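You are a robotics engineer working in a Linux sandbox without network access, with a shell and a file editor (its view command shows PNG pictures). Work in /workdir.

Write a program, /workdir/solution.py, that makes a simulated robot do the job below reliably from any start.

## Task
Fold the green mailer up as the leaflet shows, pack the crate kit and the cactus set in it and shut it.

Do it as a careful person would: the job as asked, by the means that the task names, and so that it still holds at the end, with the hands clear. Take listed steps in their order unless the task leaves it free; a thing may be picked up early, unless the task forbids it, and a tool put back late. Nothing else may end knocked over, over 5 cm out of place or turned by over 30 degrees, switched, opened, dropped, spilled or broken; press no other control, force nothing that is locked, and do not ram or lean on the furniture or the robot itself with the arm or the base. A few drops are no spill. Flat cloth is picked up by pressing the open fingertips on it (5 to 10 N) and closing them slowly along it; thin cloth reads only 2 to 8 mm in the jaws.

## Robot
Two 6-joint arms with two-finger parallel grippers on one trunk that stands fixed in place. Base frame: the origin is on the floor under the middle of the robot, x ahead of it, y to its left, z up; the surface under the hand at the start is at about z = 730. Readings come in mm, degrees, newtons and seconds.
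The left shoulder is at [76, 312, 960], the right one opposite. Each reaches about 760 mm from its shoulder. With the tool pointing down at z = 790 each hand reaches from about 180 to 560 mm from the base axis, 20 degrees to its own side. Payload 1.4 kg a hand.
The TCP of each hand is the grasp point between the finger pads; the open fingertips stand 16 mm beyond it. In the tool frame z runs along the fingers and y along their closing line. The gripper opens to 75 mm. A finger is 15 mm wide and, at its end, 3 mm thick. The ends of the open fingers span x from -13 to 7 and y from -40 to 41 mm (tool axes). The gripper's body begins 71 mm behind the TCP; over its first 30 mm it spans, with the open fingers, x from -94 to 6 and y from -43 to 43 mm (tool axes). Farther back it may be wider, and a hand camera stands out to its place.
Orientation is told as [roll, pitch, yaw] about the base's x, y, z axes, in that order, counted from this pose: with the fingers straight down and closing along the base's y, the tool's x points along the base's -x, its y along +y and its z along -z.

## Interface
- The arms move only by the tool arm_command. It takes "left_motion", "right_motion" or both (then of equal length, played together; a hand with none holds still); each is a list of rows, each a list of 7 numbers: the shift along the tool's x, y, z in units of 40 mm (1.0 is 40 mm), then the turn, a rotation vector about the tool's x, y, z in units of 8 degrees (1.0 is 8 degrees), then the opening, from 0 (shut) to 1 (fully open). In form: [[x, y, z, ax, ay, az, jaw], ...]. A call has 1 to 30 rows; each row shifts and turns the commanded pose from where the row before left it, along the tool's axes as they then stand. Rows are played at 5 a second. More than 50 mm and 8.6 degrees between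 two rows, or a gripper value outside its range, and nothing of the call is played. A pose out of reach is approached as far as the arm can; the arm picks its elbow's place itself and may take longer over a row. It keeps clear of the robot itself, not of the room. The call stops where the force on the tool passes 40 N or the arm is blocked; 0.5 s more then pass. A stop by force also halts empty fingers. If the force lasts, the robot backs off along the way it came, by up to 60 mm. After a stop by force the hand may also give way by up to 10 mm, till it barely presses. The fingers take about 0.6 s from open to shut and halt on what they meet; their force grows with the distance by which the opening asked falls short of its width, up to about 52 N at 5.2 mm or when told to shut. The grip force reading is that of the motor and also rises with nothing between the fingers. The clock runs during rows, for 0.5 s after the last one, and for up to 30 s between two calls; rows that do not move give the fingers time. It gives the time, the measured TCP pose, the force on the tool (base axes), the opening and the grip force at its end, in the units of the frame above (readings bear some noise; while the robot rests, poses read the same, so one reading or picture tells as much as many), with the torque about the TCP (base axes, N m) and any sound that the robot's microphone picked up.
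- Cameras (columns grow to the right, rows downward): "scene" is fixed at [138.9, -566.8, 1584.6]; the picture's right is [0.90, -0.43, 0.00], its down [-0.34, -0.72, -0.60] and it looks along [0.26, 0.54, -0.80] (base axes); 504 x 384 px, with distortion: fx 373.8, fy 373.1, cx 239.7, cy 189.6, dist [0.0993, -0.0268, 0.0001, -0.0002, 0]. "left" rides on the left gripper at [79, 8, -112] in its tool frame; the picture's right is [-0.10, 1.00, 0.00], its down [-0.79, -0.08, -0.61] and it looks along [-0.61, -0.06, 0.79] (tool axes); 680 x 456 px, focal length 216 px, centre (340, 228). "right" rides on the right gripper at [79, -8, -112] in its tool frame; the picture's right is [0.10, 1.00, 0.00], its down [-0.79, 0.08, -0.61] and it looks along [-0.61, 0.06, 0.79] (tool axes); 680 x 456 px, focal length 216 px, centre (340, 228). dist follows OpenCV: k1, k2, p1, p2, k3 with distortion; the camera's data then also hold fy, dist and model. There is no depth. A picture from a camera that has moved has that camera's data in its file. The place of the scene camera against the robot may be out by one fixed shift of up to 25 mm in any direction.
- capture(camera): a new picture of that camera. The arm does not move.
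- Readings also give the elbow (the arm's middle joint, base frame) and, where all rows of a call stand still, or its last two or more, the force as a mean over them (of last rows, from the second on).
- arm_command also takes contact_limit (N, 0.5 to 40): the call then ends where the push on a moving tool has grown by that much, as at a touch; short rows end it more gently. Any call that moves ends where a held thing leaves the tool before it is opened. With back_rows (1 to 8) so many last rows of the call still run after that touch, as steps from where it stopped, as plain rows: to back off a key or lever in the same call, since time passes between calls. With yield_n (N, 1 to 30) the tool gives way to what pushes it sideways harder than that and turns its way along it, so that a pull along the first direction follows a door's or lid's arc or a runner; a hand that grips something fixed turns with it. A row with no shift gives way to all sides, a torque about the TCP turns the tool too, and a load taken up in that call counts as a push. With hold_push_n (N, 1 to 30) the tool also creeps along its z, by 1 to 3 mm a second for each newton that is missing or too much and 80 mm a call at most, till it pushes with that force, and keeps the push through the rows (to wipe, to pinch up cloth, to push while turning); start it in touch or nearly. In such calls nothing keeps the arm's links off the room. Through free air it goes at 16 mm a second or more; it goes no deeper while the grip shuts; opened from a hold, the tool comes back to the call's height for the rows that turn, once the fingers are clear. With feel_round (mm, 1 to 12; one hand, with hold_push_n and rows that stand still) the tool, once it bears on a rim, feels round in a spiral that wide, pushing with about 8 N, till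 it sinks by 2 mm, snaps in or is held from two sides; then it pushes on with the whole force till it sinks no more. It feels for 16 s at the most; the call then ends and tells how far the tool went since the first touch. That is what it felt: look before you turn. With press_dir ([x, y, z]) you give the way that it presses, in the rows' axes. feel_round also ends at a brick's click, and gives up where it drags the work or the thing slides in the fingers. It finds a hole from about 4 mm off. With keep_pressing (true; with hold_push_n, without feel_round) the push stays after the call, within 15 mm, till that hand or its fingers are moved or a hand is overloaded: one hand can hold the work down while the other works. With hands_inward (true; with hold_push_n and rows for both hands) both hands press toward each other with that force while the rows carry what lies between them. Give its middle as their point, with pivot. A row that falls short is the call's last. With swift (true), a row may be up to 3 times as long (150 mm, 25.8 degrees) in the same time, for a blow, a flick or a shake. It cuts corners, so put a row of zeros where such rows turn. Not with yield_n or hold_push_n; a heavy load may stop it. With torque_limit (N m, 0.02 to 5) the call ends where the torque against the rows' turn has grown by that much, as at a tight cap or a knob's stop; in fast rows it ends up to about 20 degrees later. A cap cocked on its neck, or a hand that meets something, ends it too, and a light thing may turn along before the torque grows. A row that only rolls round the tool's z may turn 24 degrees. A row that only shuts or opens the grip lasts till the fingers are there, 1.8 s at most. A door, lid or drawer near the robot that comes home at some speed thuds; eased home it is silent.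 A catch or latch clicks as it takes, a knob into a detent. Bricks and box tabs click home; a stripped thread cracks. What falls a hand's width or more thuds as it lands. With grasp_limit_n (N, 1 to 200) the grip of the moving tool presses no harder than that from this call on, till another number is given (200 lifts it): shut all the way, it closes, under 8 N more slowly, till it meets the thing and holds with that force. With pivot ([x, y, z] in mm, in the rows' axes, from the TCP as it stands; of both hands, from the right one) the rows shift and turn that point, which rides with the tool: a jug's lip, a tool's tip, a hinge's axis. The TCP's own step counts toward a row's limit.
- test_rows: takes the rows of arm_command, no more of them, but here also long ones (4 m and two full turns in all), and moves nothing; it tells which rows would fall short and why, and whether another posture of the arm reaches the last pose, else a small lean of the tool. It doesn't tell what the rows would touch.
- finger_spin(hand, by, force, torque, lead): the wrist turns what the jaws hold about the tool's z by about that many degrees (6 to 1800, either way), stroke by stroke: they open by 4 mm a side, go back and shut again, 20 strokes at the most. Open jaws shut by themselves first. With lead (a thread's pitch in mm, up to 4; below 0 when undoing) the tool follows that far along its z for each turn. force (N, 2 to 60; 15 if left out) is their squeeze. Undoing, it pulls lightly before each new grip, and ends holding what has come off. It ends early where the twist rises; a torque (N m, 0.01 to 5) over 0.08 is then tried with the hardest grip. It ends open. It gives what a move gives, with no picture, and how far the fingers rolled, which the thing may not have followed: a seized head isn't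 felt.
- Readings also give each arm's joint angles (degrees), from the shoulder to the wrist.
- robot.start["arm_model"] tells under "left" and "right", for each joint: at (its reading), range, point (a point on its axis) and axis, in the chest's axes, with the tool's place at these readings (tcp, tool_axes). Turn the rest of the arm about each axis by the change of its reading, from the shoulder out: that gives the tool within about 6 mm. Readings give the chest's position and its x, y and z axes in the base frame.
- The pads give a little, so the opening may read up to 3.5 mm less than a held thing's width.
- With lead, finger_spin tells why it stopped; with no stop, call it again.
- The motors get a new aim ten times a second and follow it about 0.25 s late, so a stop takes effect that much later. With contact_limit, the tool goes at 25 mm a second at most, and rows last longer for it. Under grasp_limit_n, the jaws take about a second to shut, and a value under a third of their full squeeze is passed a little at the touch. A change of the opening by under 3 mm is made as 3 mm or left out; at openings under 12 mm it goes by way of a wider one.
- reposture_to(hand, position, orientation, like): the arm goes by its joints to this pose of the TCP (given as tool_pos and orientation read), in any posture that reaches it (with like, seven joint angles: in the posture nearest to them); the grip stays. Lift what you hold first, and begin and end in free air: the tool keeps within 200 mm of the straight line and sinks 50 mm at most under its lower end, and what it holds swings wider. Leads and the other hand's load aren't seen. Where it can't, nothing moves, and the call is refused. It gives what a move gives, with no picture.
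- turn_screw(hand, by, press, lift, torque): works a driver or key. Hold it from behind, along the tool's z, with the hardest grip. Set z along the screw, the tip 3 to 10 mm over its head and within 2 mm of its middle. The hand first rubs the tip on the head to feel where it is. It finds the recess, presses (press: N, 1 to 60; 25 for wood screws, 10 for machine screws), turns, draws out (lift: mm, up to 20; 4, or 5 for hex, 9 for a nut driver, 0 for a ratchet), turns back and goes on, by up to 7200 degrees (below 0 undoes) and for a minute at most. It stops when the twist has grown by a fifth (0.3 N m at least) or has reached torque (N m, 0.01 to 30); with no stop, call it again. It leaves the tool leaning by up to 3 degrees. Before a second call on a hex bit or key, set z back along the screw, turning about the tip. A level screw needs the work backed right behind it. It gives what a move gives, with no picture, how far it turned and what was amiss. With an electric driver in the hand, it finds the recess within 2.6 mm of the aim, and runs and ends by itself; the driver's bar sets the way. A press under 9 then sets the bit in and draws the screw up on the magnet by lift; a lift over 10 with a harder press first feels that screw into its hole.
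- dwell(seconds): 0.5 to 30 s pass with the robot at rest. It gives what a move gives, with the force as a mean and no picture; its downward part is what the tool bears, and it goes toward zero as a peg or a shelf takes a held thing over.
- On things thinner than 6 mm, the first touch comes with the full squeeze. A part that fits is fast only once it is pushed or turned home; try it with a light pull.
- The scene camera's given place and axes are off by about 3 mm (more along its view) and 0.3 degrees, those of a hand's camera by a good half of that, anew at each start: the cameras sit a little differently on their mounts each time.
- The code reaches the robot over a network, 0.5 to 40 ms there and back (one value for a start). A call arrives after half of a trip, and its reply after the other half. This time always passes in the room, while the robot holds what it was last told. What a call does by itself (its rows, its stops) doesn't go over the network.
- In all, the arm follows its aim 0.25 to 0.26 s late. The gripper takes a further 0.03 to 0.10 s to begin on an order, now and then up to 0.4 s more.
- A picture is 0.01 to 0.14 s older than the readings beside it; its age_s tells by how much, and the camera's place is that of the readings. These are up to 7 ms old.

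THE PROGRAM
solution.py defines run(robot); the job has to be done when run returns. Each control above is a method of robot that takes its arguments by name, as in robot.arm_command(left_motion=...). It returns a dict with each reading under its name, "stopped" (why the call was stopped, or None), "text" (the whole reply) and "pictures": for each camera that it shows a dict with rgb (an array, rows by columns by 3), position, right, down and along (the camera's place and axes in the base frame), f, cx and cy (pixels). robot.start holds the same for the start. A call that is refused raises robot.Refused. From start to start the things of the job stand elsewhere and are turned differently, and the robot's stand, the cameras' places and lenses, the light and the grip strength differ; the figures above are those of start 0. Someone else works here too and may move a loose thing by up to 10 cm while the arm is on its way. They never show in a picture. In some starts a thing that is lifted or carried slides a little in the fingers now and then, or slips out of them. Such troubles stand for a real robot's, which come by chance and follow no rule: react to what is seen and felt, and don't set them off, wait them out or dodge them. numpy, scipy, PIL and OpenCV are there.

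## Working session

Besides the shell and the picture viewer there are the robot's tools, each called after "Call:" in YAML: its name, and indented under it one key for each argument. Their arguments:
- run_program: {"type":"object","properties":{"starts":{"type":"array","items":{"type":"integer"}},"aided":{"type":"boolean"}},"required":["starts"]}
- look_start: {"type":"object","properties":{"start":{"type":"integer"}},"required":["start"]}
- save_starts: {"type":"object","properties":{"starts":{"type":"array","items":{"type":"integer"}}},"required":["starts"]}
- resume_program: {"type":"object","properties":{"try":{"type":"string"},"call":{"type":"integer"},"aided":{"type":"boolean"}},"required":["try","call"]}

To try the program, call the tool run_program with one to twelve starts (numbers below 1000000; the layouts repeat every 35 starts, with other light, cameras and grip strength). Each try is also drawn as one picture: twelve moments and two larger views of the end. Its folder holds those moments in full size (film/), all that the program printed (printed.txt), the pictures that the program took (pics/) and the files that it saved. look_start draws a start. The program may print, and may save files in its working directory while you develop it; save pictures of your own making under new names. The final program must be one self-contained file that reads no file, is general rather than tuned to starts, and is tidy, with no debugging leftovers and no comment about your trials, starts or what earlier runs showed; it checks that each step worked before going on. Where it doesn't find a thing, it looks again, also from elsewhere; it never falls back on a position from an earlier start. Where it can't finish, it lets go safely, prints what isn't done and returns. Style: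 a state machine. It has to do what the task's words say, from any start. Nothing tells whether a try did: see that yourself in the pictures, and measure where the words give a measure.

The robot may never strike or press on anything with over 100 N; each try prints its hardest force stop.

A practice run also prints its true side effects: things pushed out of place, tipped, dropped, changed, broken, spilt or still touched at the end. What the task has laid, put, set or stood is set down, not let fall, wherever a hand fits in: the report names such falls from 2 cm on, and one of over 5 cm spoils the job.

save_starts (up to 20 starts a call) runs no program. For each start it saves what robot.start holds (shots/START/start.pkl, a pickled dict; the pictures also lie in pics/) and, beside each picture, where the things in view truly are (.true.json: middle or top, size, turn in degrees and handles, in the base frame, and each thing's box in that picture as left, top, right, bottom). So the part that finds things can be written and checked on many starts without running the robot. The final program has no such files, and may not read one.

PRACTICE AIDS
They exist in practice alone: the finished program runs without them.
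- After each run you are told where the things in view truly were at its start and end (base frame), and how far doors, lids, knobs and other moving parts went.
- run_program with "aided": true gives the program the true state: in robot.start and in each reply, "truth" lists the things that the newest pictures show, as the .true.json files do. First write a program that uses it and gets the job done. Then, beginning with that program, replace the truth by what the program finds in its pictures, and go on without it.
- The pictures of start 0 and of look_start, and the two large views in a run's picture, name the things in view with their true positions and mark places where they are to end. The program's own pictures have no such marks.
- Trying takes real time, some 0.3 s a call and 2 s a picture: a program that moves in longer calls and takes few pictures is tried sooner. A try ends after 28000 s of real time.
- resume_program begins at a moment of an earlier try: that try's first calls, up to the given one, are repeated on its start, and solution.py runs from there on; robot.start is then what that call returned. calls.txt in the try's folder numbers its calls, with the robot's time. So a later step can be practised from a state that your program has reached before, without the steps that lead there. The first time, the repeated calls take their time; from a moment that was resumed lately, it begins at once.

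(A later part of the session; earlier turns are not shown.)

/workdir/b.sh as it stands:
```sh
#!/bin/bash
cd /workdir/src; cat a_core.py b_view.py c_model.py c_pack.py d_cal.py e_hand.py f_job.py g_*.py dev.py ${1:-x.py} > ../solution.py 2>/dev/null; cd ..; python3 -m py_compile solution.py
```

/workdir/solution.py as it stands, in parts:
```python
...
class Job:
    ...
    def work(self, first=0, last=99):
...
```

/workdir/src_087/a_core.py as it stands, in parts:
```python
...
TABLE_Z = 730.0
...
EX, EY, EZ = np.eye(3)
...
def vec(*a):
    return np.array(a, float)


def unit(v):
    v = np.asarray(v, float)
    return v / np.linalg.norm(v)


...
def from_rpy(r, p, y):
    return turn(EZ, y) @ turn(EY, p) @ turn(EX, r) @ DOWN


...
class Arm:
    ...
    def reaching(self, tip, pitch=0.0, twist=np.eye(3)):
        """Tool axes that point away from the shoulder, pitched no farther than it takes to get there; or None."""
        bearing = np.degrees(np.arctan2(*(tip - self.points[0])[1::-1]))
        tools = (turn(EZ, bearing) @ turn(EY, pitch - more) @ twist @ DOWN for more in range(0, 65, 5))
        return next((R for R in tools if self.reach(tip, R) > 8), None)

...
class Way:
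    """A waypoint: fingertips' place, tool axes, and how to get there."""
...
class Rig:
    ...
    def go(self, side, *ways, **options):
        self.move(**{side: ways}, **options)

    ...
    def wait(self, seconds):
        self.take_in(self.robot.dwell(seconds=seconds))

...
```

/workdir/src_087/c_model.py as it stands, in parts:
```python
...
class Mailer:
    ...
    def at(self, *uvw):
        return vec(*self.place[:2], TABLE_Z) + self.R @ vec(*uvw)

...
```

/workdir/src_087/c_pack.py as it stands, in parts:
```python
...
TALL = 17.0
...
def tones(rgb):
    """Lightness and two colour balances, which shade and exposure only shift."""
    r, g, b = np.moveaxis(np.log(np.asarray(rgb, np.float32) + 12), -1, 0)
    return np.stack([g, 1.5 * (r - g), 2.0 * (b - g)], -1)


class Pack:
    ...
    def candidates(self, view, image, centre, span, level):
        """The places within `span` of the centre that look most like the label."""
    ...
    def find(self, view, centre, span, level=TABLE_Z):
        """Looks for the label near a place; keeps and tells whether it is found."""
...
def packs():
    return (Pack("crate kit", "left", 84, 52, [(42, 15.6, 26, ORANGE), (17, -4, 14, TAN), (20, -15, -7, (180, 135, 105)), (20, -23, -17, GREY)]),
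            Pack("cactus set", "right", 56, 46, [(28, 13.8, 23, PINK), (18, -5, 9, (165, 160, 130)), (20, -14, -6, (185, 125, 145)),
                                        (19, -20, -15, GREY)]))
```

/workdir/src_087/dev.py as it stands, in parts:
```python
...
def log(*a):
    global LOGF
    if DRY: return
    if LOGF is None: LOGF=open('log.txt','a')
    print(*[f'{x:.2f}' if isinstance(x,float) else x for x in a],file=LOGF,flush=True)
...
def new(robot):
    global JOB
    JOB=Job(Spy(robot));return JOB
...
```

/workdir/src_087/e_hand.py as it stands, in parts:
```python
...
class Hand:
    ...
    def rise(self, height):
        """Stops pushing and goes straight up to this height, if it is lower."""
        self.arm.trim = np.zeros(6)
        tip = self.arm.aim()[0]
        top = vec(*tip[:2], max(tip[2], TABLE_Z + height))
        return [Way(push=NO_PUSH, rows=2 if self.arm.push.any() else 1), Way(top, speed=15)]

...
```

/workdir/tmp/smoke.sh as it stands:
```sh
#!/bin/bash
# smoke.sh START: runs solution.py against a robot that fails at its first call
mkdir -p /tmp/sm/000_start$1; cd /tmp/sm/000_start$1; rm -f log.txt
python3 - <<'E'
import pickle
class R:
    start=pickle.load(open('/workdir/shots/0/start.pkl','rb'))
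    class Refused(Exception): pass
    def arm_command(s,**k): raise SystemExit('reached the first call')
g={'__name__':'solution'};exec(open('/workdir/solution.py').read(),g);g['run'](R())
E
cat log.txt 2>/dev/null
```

View /workdir/tmp/a.png

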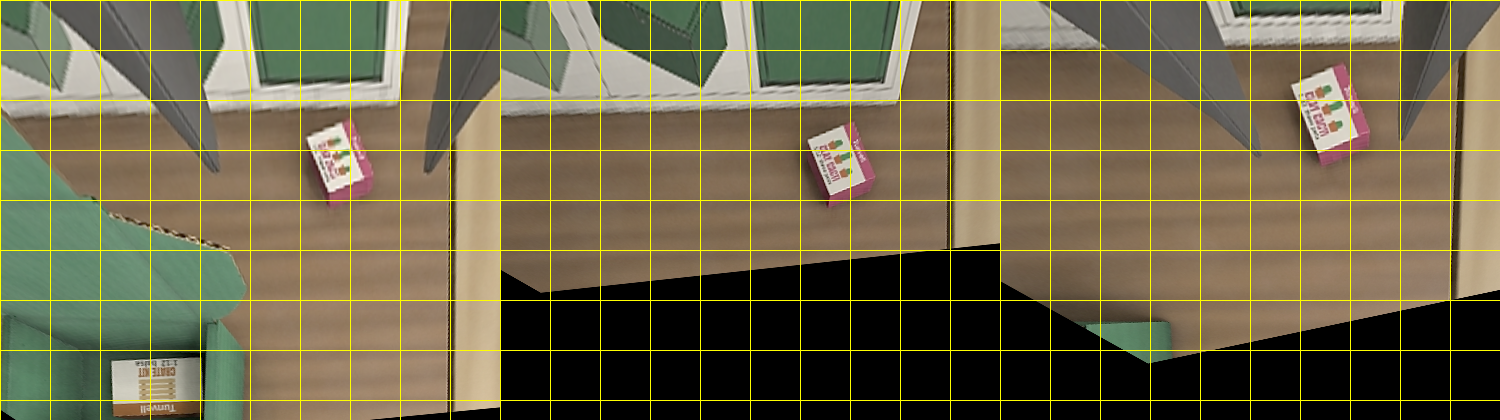

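```bash
cd /workdir && cat > src/x5.py <<'EOF'
@guard
def run(robot):
    j=new(robot);j.work(0,2);p=j.packs[1];h=j.right;arm=h.arm;true=p.place.copy();log('cal',arm.cal*10)
    def look(tag):
        v=j.rig.look('right');p.place=true.copy();p.find(v,p.at(),110)
        image = [cv2.GaussianBlur(np.ascontiguousarray(c), (0, 0), 0.6) for c in np.moveaxis(tones(v.rgb), -1, 0)]
        log(tag,arm.q,arm.q_cmd-arm.q,'F',arm.force,'T',j.rig.reply['right_ft_torque'],p.candidates(v,image,true,110,TABLE_Z)[0]-true,np.round(p.scores[:1],2),j.rig.reply['right_joint angles'])
    for back,pitch in ((55,-10),(55,-25),(75,-10)):
        p.place=true.copy();e=p.at(z=TALL);eye=e+back*unit((arm.points[0]-e)*(1,1,0))+80*EZ;R=arm.reaching(eye,pitch)
        h.go(*h.rise(90),Way(eye,R,jaw=1,joints=True),free=True);look('%d %d now'%(back,pitch))
        j.rig.wait(1.5);look('   later')
        h.go(Way(vec(450,-230,900),from_rpy(0,-18,0),joints=True),free=True)
EOF
./b.sh x5.py && tmp/smoke.sh 219 | tail -1
```

```text
CK s0 find the blank call 0 t 0 05:32 cpu 0reached the first call
```

Call:
run_program:
  starts: [219,202]
  aided: true

```text
start 219: the program ran to its end; ended at 105 s after 67 calls; force stops 0; side effects: none; picture: runs/089_start219/film.png
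truly, at the start (base frame, mm): green mailer middle [449.0, -135.0, 731.0], turned -58.0 degrees; crate kit middle [593.0, 117.0, 738.0], turned -174.0 degrees; green mailer inside top [453.0, -132.0, 733.0], turned -58.0 degrees; cactus set middle [641.0, -234.0, 738.0], turned -157.0 degrees; green mailer front wall middle [384.0, -175.0, 731.0], turned to 0.0 degrees (shut 90.0, open 0.0); green mailer right front ear middle [438.0, -260.0, 731.0], turned to -0.0 degrees (shut 90.0, open 0.0); green mailer left front ear middle [332.0, -89.0, 731.0], turned to -0.0 degrees (shut 90.0, open 0.0); green mailer right outer wall middle [509.0, -230.0, 731.0], turned to -0.0 degrees (shut 90.0, open 0.0); green mailer right wall top middle [526.0, -258.0, 731.0], turned to -0.0 degrees (shut 90.0, open 0.0); green mailer left outer wall middle [390.0, -39.0, 731.0], turned to -0.0 degrees (shut 90.0, open 0.0); green mailer right inner wall middle [542.0, -285.0, 731.0], turned to -0.0 degrees (shut 90.0, open 0.0); green mailer left wall top middle [373.0, -11.0, 731.0], turned to -0.0 degrees (shut 90.0, open 0.0); green mailer back wall middle [515.0, -94.0, 731.0], turned to -0.0 degrees (shut 90.0, open 0.0); green mailer right back ear middle [567.0, -180.0, 731.0], turned to 0.0 degrees (shut 90.0, open 0.0); green mailer left inner wall middle [357.0, 15.0, 731.0], turned to -0.0 degrees (shut 90.0, open 0.0); green mailer left back ear middle [461.0, -9.0, 731.0], turned to 0.0 degrees (shut 90.0, open 0.0)
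truly, at the end (base frame, mm): green mailer middle [449.0, -135.0, 732.0], turned -58.0 degrees; crate kit middle [593.0, 117.0, 738.0], turned -174.0 degrees; green mailer inside top [453.0, -132.0, 733.0], turned -58.0 degrees; cactus set middle [641.0, -234.0, 738.0], turned -157.0 degrees; green mailer right front ear middle [438.0, -260.0, 732.0], turned to 0.0 degrees (shut 90.0, open 0.0); green mailer right outer wall middle [509.0, -230.0, 732.0], turned to 0.0 degrees (shut 90.0, open 0.0); green mailer right wall top middle [526.0, -258.0, 732.0], turned to -0.0 degrees (shut 90.0, open 0.0); green mailer front wall middle [384.0, -175.0, 732.0], turned to 0.0 degrees (shut 90.0, open 0.0); green mailer right inner wall middle [542.0, -285.0, 732.0], turned to -0.0 degrees (shut 90.0, open 0.0); green mailer right back ear middle [567.0, -180.0, 732.0], turned to 0.0 degrees (shut 90.0, open 0.0); green mailer back wall middle [515.0, -94.0, 732.0], turned to 0.0 degrees (shut 90.0, open 0.0); green mailer left front ear middle [332.0, -89.0, 732.0], turned to 0.0 degrees (shut 90.0, open 0.0); green mailer right lid wing middle [629.0, -133.0, 732.0], turned to 0.0 degrees (shut 90.0, open 0.0); green mailer left outer wall middle [390.0, -39.0, 732.0], turned to 0.0 degrees (shut 90.0, open 0.0); green mailer lid middle [580.0, -54.0, 732.0], turned to -0.0 degrees (shut 90.0, open 0.0); green mailer left back ear middle [461.0, -9.0, 732.0], turned to 0.1 degrees (shut 90.0, open 0.0)
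truly, parts that move: green mailer front wall turns from 90 (shut) to 0 (open) degrees: 0 at the start, 0 to 0 on the way, 0 at the end; green mailer right front ear turns from 90 (shut) to 0 (open) degrees: -0 at the start, -0 to -0 on the way, 0 at the end; green mailer left front ear turns from 90 (shut) to 0 (open) degrees: -0 at the start, -0 to -0 on the way, 0 at the end; green mailer right outer wall turns from 90 (shut) to 0 (open) degrees: -0 at the start, -0 to -0 on the way, 0 at the end; green mailer right wall top turns from 90 (shut) to 0 (open) degrees: -0 at the start, -0 to -0 on the way, -0 at the end; green mailer left outer wall turns from 90 (shut) to 0 (open) degrees: -0 at the start, -0 to -0 on the way, 0 at the end; green mailer right inner wall turns from 90 (shut) to 0 (open) degrees: -0 at the start, -0 to -0 on the way, -0 at the end; green mailer left wall top turns from 90 (shut) to 0 (open) degrees: -0 at the start, -0 to 0.1 on the way, 0.1 at the end
The mailer is packed and shut.

start 202: the program ran to its end; ended at 110 s after 69 calls; force stops 0; side effects: none; picture: runs/089_start202/film.png
truly, at the start (base frame, mm): green mailer middle [484.0, -73.0, 731.0], turned -99.0 degrees; crate kit middle [679.0, 102.0, 738.0], turned -72.0 degrees; green mailer inside top [488.0, -74.0, 733.0], turned -99.0 degrees; cactus set middle [666.0, -272.0, 738.0], turned 115.0 degrees; green mailer right front ear middle [393.0, -161.0, 731.0], turned to -0.0 degrees (shut 90.0, open 0.0); green mailer right wall top middle [461.0, -216.0, 731.0], turned to -0.0 degrees (shut 90.0, open 0.0); green mailer right inner wall middle [456.0, -247.0, 731.0], turned to -0.0 degrees (shut 90.0, open 0.0); green mailer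 right outer wall middle [466.0, -184.0, 731.0], turned to -0.0 degrees (shut 90.0, open 0.0); green mailer front wall middle [408.0, -61.0, 731.0], turned to 0.0 degrees (shut 90.0, open 0.0); green mailer right back ear middle [543.0, -185.0, 731.0], turned to 0.0 degrees (shut 90.0, open 0.0); green mailer back wall middle [561.0, -86.0, 731.0], turned to -0.0 degrees (shut 90.0, open 0.0); green mailer left front ear middle [425.0, 39.0, 731.0], turned to -0.0 degrees (shut 90.0, open 0.0); green mailer right lid wing middle [620.0, -190.0, 731.0], turned to 0.0 degrees (shut 90.0, open 0.0); green mailer left outer wall middle [502.0, 38.0, 731.0], turned to -0.0 degrees (shut 90.0, open 0.0); green mailer lid middle [635.0, -98.0, 731.0], turned to -0.0 degrees (shut 90.0, open 0.0); green mailer left back ear middle [575.0, 14.0, 731.0], turned to 0.0 degrees (shut 90.0, open 0.0)
truly, at the end (base frame, mm): green mailer middle [484.0, -73.0, 732.0], turned -99.0 degrees; crate kit middle [679.0, 102.0, 738.0], turned -72.0 degrees; green mailer inside top [488.0, -74.0, 733.0], turned -99.0 degrees; cactus set middle [666.0, -272.0, 738.0], turned 115.0 degrees; green mailer right wall top middle [461.0, -216.0, 732.0], turned to 0.3 degrees (shut 90.0, open 0.0); green mailer right outer wall middle [466.0, -184.0, 731.0], turned to -0.0 degrees (shut 90.0, open 0.0); green mailer right inner wall middle [456.0, -247.0, 732.0], turned to 0.1 degrees (shut 90.0, open 0.0); green mailer right back ear middle [543.0, -185.0, 732.0], turned to 0.0 degrees (shut 90.0, open 0.0); green mailer right front ear middle [393.0, -161.0, 732.0], turned to 0.0 degrees (shut 90.0, open 0.0); green mailer right lid wing middle [620.0, -190.0, 732.0], turned to 0.0 degrees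 (shut 90.0, open 0.0); green mailer back wall middle [560.0, -86.0, 731.0], turned to 0.0 degrees (shut 90.0, open 0.0); green mailer front wall middle [408.0, -61.0, 732.0], turned to 0.0 degrees (shut 90.0, open 0.0); green mailer lid middle [635.0, -98.0, 732.0], turned to 0.0 degrees (shut 90.0, open 0.0); green mailer tuck flap middle [706.0, -110.0, 732.0], turned to -0.0 degrees (shut 90.0, open 0.0); green mailer left back ear middle [575.0, 14.0, 732.0], turned to 0.0 degrees (shut 90.0, open 0.0); green mailer left outer wall middle [502.0, 38.0, 731.0], turned to -0.0 degrees (shut 90.0, open 0.0)
truly, parts that move: green mailer right front ear turns from 90 (shut) to 0 (open) degrees: -0 at the start, -0 to -0 on the way, 0 at the end; green mailer right wall top turns from 90 (shut) to 0 (open) degrees: -0 at the start, -0 to 0.3 on the way, 0.3 at the end; green mailer right inner wall turns from 90 (shut) to 0 (open) degrees: -0 at the start, -0 to 0.1 on the way, 0.1 at the end; green mailer right outer wall turns from 90 (shut) to 0 (open) degrees: -0 at the start, -0 to -0 on the way, -0 at the end; green mailer front wall turns from 90 (shut) to 0 (open) degrees: 0 at the start, 0 to 0 on the way, 0 at the end; green mailer right back ear turns from 90 (shut) to 0 (open) degrees: 0 at the start, 0 to 0 on the way, 0 at the end; green mailer back wall turns from 90 (shut) to 0 (open) degrees: -0 at the start, -0 to 0.1 on the way, 0 at the end; green mailer left front ear turns from 90 (shut) to 0 (open) degrees: -0 at the start, -0 to -0 on the way, 0 at the end
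The mailer is packed and shut.
```

```bash
cd /workdir; for s in 219 202; do sed -n '/CK end/,$p' runs/089_start$s/log.txt | cut -c1-250; done
```

```text
CK end END call 52 t 82 05:35 cpu 9
cal [ -6.5  -8.6  13.2  15.8  -7.4 -31.8  -7.9   8.5  -3.4   0.7  -2.3  -0.6   0.    0.2   1.2   3.1   1.5   0.   -1.3  -0.9  -0.6  -0.1  -0.6  -0.6]
55 -10 now [ 6.4 64.2 36.7 66.1 90.2  3. ] [ 0.3  0.9 -1.7  1.2  0.1  0.4] F [-8.  -0.9 -1.3] T [-0.01, -0.03, 0.02] [28.   1.  -2.5] [0.7] [6.4, 64.1, 0.0, 36.8, 66.0, 90.2, 3.0]
   later [ 6.5 64.  36.8 66.1 90.2  3. ] [ 0.1  1.  -1.8  1.1  0.1  0.4] F [-4.1 -0.8 -0.3] T [-0.02, 0.0, 0.0] [10.   1.  -2.5] [0.9] [6.5, 64.1, 0.0, 36.7, 66.2, 90.2, 3.0]
55 -25 now [ 6.6 43.4 76.5 31.7 90.5  3.1] [-0.1  1.  -1.2  0.3 -0.1 -0.1] F [-5.9 -0.3  0. ] T [0.01, -0.03, 0.01] [ 1.   1.  -2.5] [0.9] [6.6, 43.4, 0.0, 76.5, 31.7, 90.5, 3.1]
   later [ 6.6 43.4 76.3 31.7 90.5  3.1] [-0.   1.  -1.   0.2 -0.  -0.1] F [-3.1  0.5  0. ] T [-0.01, 0.03, -0.02] [ 4.   1.  -2.5] [0.9] [6.6, 43.4, 0.0, 76.3, 31.7, 90.5, 3.1]
75 -10 now [ 6.8 56.1 51.4 59.  90.9  3.3] [-0.2  0.7 -0.7  0.7 -0.4 -0.3] F [-6.1 -1.2 -0.2] T [-0.02, -0.04, -0.02] [ 7.   1.  -2.5] [0.9] [6.8, 56.1, 0.0, 51.5, 58.9, 90.9, 3.3]
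   later [ 6.8 56.1 51.5 58.9 90.9  3.3] [-0.2  0.8 -0.8  0.8 -0.4 -0.2] F [-3.8 -0.1 -0.1] T [0.0, -0.04, -0.04] [ 7.   1.  -2.5] [0.9] [6.8, 56.1, 0.0, 51.5, 58.9, 90.9, 3.3]
CK end END call 54 t 85 05:35 cpu 9
cal [-19.   -2.4   3.5  31.4  -9.1  28.9  -2.5  -7.1 -22.    0.5  -2.    0.6   0.    0.2   1.6   5.    2.1   0.   -1.   -0.9  -1.2   0.3  -0.9  -0.5]
55 -10 now [ 3.3 61.3 41.1 57.7 90.5 -3.1] [ 0.1  0.6 -0.3  0.2 -0.1  0.4] F [-6.9 -0.5 -1.9] T [0.0, -0.03, -0.04] [28.  -2.  -3.9] [0.8] [3.3, 61.3, 0.0, 41.2, 57.7, 90.5, -3.1]
   later [ 3.3 61.4 41.8 57.9 90.5 -3.1] [ 0.1  0.6 -1.1 -0.  -0.1  0.4] F [-5.6 -0.3 -1.1] T [-0.02, -0.02, 0.04] [ 4.  -2.  -3.9] [1.] [3.3, 61.4, 0.0, 41.8, 58.0, 90.5, -3.1]
55 -25 now [ 3.4 47.3 69.1 33.3 91.  -3. ] [-0.1  0.7 -0.6  0.2 -0.3 -0.1] F [-4.9  0.  -0.1] T [-0.04, -0.02, -0.06] [-2.  -2.  -3.9] [1.] [3.4, 47.3, 0.0, 69.2, 33.3, 91.0, -3.0]
   later [ 3.4 47.3 69.  33.3 91.  -3. ] [-0.1  0.7 -0.5  0.2 -0.3 -0.1] F [-2.9 -0.4  0.2] T [0.0, 0.0, -0.04] [-2.  -2.  -3.9] [1.] [3.4, 47.3, 0.0, 69.1, 33.3, 91.0, -3.0]
75 -10 now [ 3.4 61.6 39.8 63.  91.2 -2.8] [-0.1  1.7 -1.8  1.5 -0.6 -0.3] F [-5.7 -0.6  0.4] T [0.02, 0.01, -0.02] [ 49.    4.  -13.9] [0.7] [3.4, 61.6, 0.0, 39.8, 63.0, 91.2, -2.8]
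   later [ 3.4 61.7 39.6 63.8 91.2 -2.8] [-0.1  1.6 -1.6  0.7 -0.6 -0.3] F [-6.5 -0.4 -1.7] T [0.0, -0.04, 0.01] [ 4.  -2.  -3.9] [1.] [3.4, 61.7, 0.0, 39.6, 63.8, 91.2, -2.8]
```

```bash
cd /workdir && sed -n '/^class Mailer/,$p' src/c_model.py; sed -n '76,200p' src/b_view.py
```

```text
class Mailer:
    """Where the mailer lies and how far each crease is folded."""

    def __init__(self, place, angles=None):
        self.place = np.array(place, float)
        self.angle = dict(angles or {name: 0.0 for name in PANELS})

    @property
    def R(self):
        return turn(EZ, self.place[2])

    def at(self, *uvw):
        return vec(*self.place[:2], TABLE_Z) + self.R @ vec(*uvw)

    def toward(self, *uvw):
        return self.R @ vec(*uvw)

    def local(self, point):
        return (point - self.at(0, 0, 0)) @ self.R

    def covers(self, point, margin):
        """Whether a panel that still lies flat comes within `margin` of a point."""
        ring = [self.local(point + margin * vec(cos(t), sin(t), 0))[:2] for t in range(0, 360, 20)]
        return any(panel.holds(np.array(ring)).any() for name, panel in PANELS.items()
                   if all(self.angle[k] < 45 for k in lineage(name)))

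    def frames(self):
        out = {"base": (self.R, self.at(0, 0, 0))}
        for name, panel in PANELS.items():
            if panel.parent:
                R, p = out[panel.parent]
                fold = turn(panel.axis, self.angle[name])
                out[name] = R @ fold, p + R @ (panel.hinge - fold @ panel.hinge)
        return out

    def depth(self, frames, origin, rays, levels):
        """How far along each ray the first panel is met."""
        nearest = np.full(len(rays), np.inf)
        for name, (R, p) in frames.items():
            o, d = (origin - p) @ R, rays @ R
            for w in levels:
                t = (w - o[2]) / (d[:, 2] + 1e-12)
                met = (t > 0) & (t < nearest) & PANELS[name].holds(o[:2] + t[:, None] * d[:, :2])
                nearest[met] = t[met]
        return nearest

    def outline(self, view, names=PANELS):
        """The rim points that this picture shows: panel, point, pixel, normal, and whether green should end there."""
        frames, parts = self.frames(), []
        for name in names:
            (R, p), (points, normals, cut) = frames[name], RIMS[name]
            face = CARD if (view.p - p) @ R[:, 2] > CARD / 2 else 0.0
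            near, far = ((points + EZ * w) @ R.T + p for w in (face, CARD - face))
            facing = np.abs((view.p - near) @ R[:, 2]) > 0.12 * np.linalg.norm(view.p - near, axis=1)
            parts.append((np.full(len(cut), list(PANELS).index(name)), near, far, normals @ R.T,
                          np.cross(normals, EZ) @ R.T, cut, facing))
        owner, near, far, out, along, cut, facing = (np.concatenate(x) for x in zip(*parts))
        uv = view.project(near)
        n = (view.project(near + along) - uv)[:, ::-1] * (1, -1)
        n /= np.linalg.norm(n, axis=1)[:, None] + 1e-9
        n *= np.sign(((view.project(near + out) - uv) * n).sum(1))[:, None]
        band = ((view.project(far) - uv) * n).sum(1)
        thick = ~cut & (band > 0)  # a fold's back is green as well
        near[thick], uv[thick] = far[thick], view.project(far[thick])
        z = (near - view.p) @ view.R[:, 2]
        ok = facing & (z > 20) & (sample(view.free, uv) > 0.99)
        owner, near, uv, n, band, cut, z = (x[ok] for x in (owner, near, uv, n, band, cut, z))
        ok = self.depth(frames, view.p, view.rays(uv), [CARD / 2]) > z - 4
        inside, close, beyond = (np.isfinite(self.depth(frames, view.p, view.rays(uv + k * n), [0.0, CARD]))
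                                 for k in (-3.5, 2.0, 4.5))
        ends = (cut & (band > 1.6)) | ~(close | beyond)
        ok &= inside & (ends | cut)
        return owner[ok], near[ok], uv[ok], n[ok], ends[ok]

    def matches(self, view, reach, names=PANELS):
        """Rim points with their panel, the pixels from there to the green's edge, and the way to it."""
        *rim, ends = self.outline(view, names)
        owner, points, uv, n = (x[ends] for x in rim)
        off, found = view.edges(uv, n, reach)
        return owner, points, np.where(found, off, np.inf), n

    def fit(self, views, loose=(), shift=10.0, names=PANELS, reaches=(12, 8, 5, 3, 2)):
        """Moves the place, the `loose` creases and, slightly, the cameras until the outline lies on the
        pictures' edges; gives the share of the outline that fits."""
        loose, own = list(loose), 3 + len(loose)
        spread = np.r_[shift, shift, shift / 3, [12.0] * len(loose), np.tile([1.2] * 3 + [0.5] * 3, len(views))]
        first = np.r_[self.place, [self.angle[k] for k in loose], np.zeros(6 * len(views))]
        moves = np.array([[k in lineage(name) for k in loose] for name in PANELS], bool)
        x = np.r_[first[:own], np.ravel([view.nudge for view in views])]
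        for reach in reaches:
            frames, rows, errors = self.frames(), [], []
            for number, view in enumerate(views):
                owner, points, off, n = self.matches(view, reach, names)
                pulls = [EX, EY, np.cross(EZ, points - self.at(0, 0, 0)) * np.radians(1)]
                for i, k in enumerate(loose):
                    (R, p), panel = frames[k], PANELS[k]
                    pulls.append(np.cross(R @ panel.axis, points - R @ panel.hinge - p)
                                 * np.radians(1) * moves[owner, i, None])
                pulls += [-EX, -EY, -EZ] + [np.cross(a, view.p - points) * np.radians(1) for a in (EX, EY, EZ)]
                uv, jac = view.project(points), np.zeros((len(n), len(x)))
                jac[:, np.r_[:own, own + 6 * number + np.arange(6)]] = np.column_stack(
                    [((view.project(points + d) - uv) * n).sum(1) for d in pulls])
                rows.append(jac)
                errors.append(off)
            off = np.concatenate(errors)
            jac, err, step = np.vstack(rows)[np.isfinite(off)], off[np.isfinite(off)], np.zeros(len(x))
            for _ in range(6):
                weight = 0.2 / (1 + ((err - jac @ step) / max(0.7, reach / 4)) ** 2)
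                normal = jac.T @ (jac * weight[:, None]) + np.diag(spread ** -2.0)
                step = np.linalg.solve(normal, jac.T @ (err * weight) + (first - x) / spread ** 2)
            x = x + step
            self.place = x[:3].copy()
            self.angle.update(zip(loose, x[3:]))
            for view, nudge in zip(views, x[own:].reshape(-1, 6)):
                view.mend(nudge)
        return (np.abs(err - jac @ step) < 1.5).sum() / max(len(off), 40)

    def support(self, view, names):
        """How many rim points of these panels lie on an edge in the picture, less those that do not."""
        _, _, uv, n, ends = self.outline(view, names)
        off, found = view.edges(uv[ends], n[ends], 4)
        return (1.75 * found * np.exp(-off ** 2 / 8) - 0.75).sum() + (1.5 * view.contrast(uv[~ends], n[~ends]) - 0.6).sum()

    def scan(self, views, name, low, high):
        """Tries one crease's angles; keeps the best and gives how many rim points speak for it."""
        names = [k for k in PANELS if name in lineage(k)]
        angles, scores = np.arange(low, high + 0.1, 2.0 if len(names) > 2 else 3.0), []
        for angle in angles:
            self.angle[name] = angle
            scores.append(sum(self.support(view, names) for view in views))
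        self.angle[name] = angles[np.argmax(scores)]
        return max(scores)

    def track(self, views, ranges, shift):
        """Finds the place and the creases that lie somewhere in their ranges; gives the share that fits."""
        steady = [k for k in PANELS if not set(lineage(k)) & set(ranges)]
        for names in (steady, PANELS):
            self.fit(views, (), shift, names)
            for name, span in ranges.items():
                self.scan(views, name, *span)
        return self.fit(views, ranges, shift, reaches=(4, 3, 2))

    def cover(self, views, places):
        """For each place: how well the mailer's shape covers green and leaves the rest free."""
        own = Mailer((0, 0, 0), self.angle).frames()
        grid = np.mgrid[-208:209:13, -104:254:13].reshape(2, -1).T + 0.1
        body = np.vstack([np.pad(grid[PANELS[name].holds(grid)], ((0, 0), (0, 1))) @ R.T + p + R[:, 2] * CARD / 2
                          for name, (R, p) in own.items()])
        c, s = np.cos(np.radians(places[:, 2:])), np.sin(np.radians(places[:, 2:]))
        points = np.stack([places[:, :1] + c * body[:, 0] - s * body[:, 1],
                           places[:, 1:2] + s * body[:, 0] + c * body[:, 1], 0 * c + body[:, 2]], -1)
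        return sum(sample(np.clip((view.green - GREEN) * 40, -1, 1) * view.free, view.project(points)).mean(1)
                   for view in views)

    def search(self, views, span, spin):
        """Looks for the mailer within `span` mm and `spin` degrees of its last place."""
        step = max(span / 12, 4.0)
        while step > 2:
            ks, turns = np.arange(-span, span + 1, step), np.arange(-spin, spin + 0.1, step / 2)
            places = self.place + np.stack(np.meshgrid(ks, ks, turns), -1).reshape(-1, 3)
            scores = np.concatenate([self.cover(views, part) for part in np.array_split(places, len(places) // 2000 + 1)])
            self.place = places[scores.argmax()]
            span, spin, step = step * 1.5, step * 0.75, step / 2.5
        return scores.max()

    def locate(self, views, ranges, shift, enough):
        """Tracks the mailer, searching ever wider while the outline does not fit; gives the share that fits."""
        guesses = [{name: angle} for name in list(ranges)[:1] for angle in np.linspace(*ranges[name], 6)] or [{}]
        best = (-1.0, None)
        for span, guess in [(0, {})] + [(span, guess) for span in (40, 110) for guess in guesses]:
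            trial = Mailer(self.place, {**self.angle, **guess})
            for view in views:
                view.mend(np.zeros(6))
            if span:
                trial.search(views, span, span / 4)
            share = trial.track(views, ranges, 10 if span else shift)
            if share > best[0] + 0.02:
                best = share, trial
            if share > enough:
                break
        if best[0] > LIKELY:
            self.place, self.angle = best[1].place, best[1].angle
        return best[0]
        valid = (before > GREEN) & (after < 0.45 * before) & (sample(self.free, line)[:, 6:-6] > 0.99)
        score = valid * (g[:, 4:-8] - g[:, 8:-4]) * (1 - 0.4 * np.abs(s[6:-6]) / reach)
        k, rows = score.argmax(1), np.arange(len(uv))[:, None]
        window = sample(self.mix, line)[rows, k[:, None] + np.arange(13)]
        window[:, 6:] = np.minimum.accumulate(window[:, 6:], axis=1)
        share = (window - window[:, -1:]) / np.maximum(window[:, :1] - window[:, -1:], 1e-3)
        return s[k] + 0.5 * (np.clip(share, 0, 1).sum(1) - 0.5), score.max(1) > 0.02

    def contrast(self, uv, normal):
        """From 0 to 1: how plainly card stands out against card at these pixels, by its shade or its cut edge."""
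        line = uv[:, None] + np.arange(-3, 3.1)[None, :, None] * normal[:, None]
        shade, green = sample(self.shade, line), sample(self.green, line)
        step = np.abs(shade[:, 3:] - shade[:, :-3])[:, 1:-1].max(1)
        dip = np.minimum(green[:, 0], green[:, -1]) - green[:, 2:-1].min(1)
        return np.clip(np.maximum(step / 0.08, dip / 0.025) - 0.3, 0, 1)


GREEN = 0.05  # the least green index of the card


def sample(image, uv):
    flat = np.clip(uv, -9, 9999).astype(np.float32).reshape(-1, 2)
    rows = np.pad(flat, ((0, -len(flat) % 1000 or 1000), (0, 0))).reshape(-1, 1000, 2)
    return cv2.remap(image, rows, None, cv2.INTER_LINEAR).ravel()[:len(flat)].reshape(uv.shape[:-1])
```

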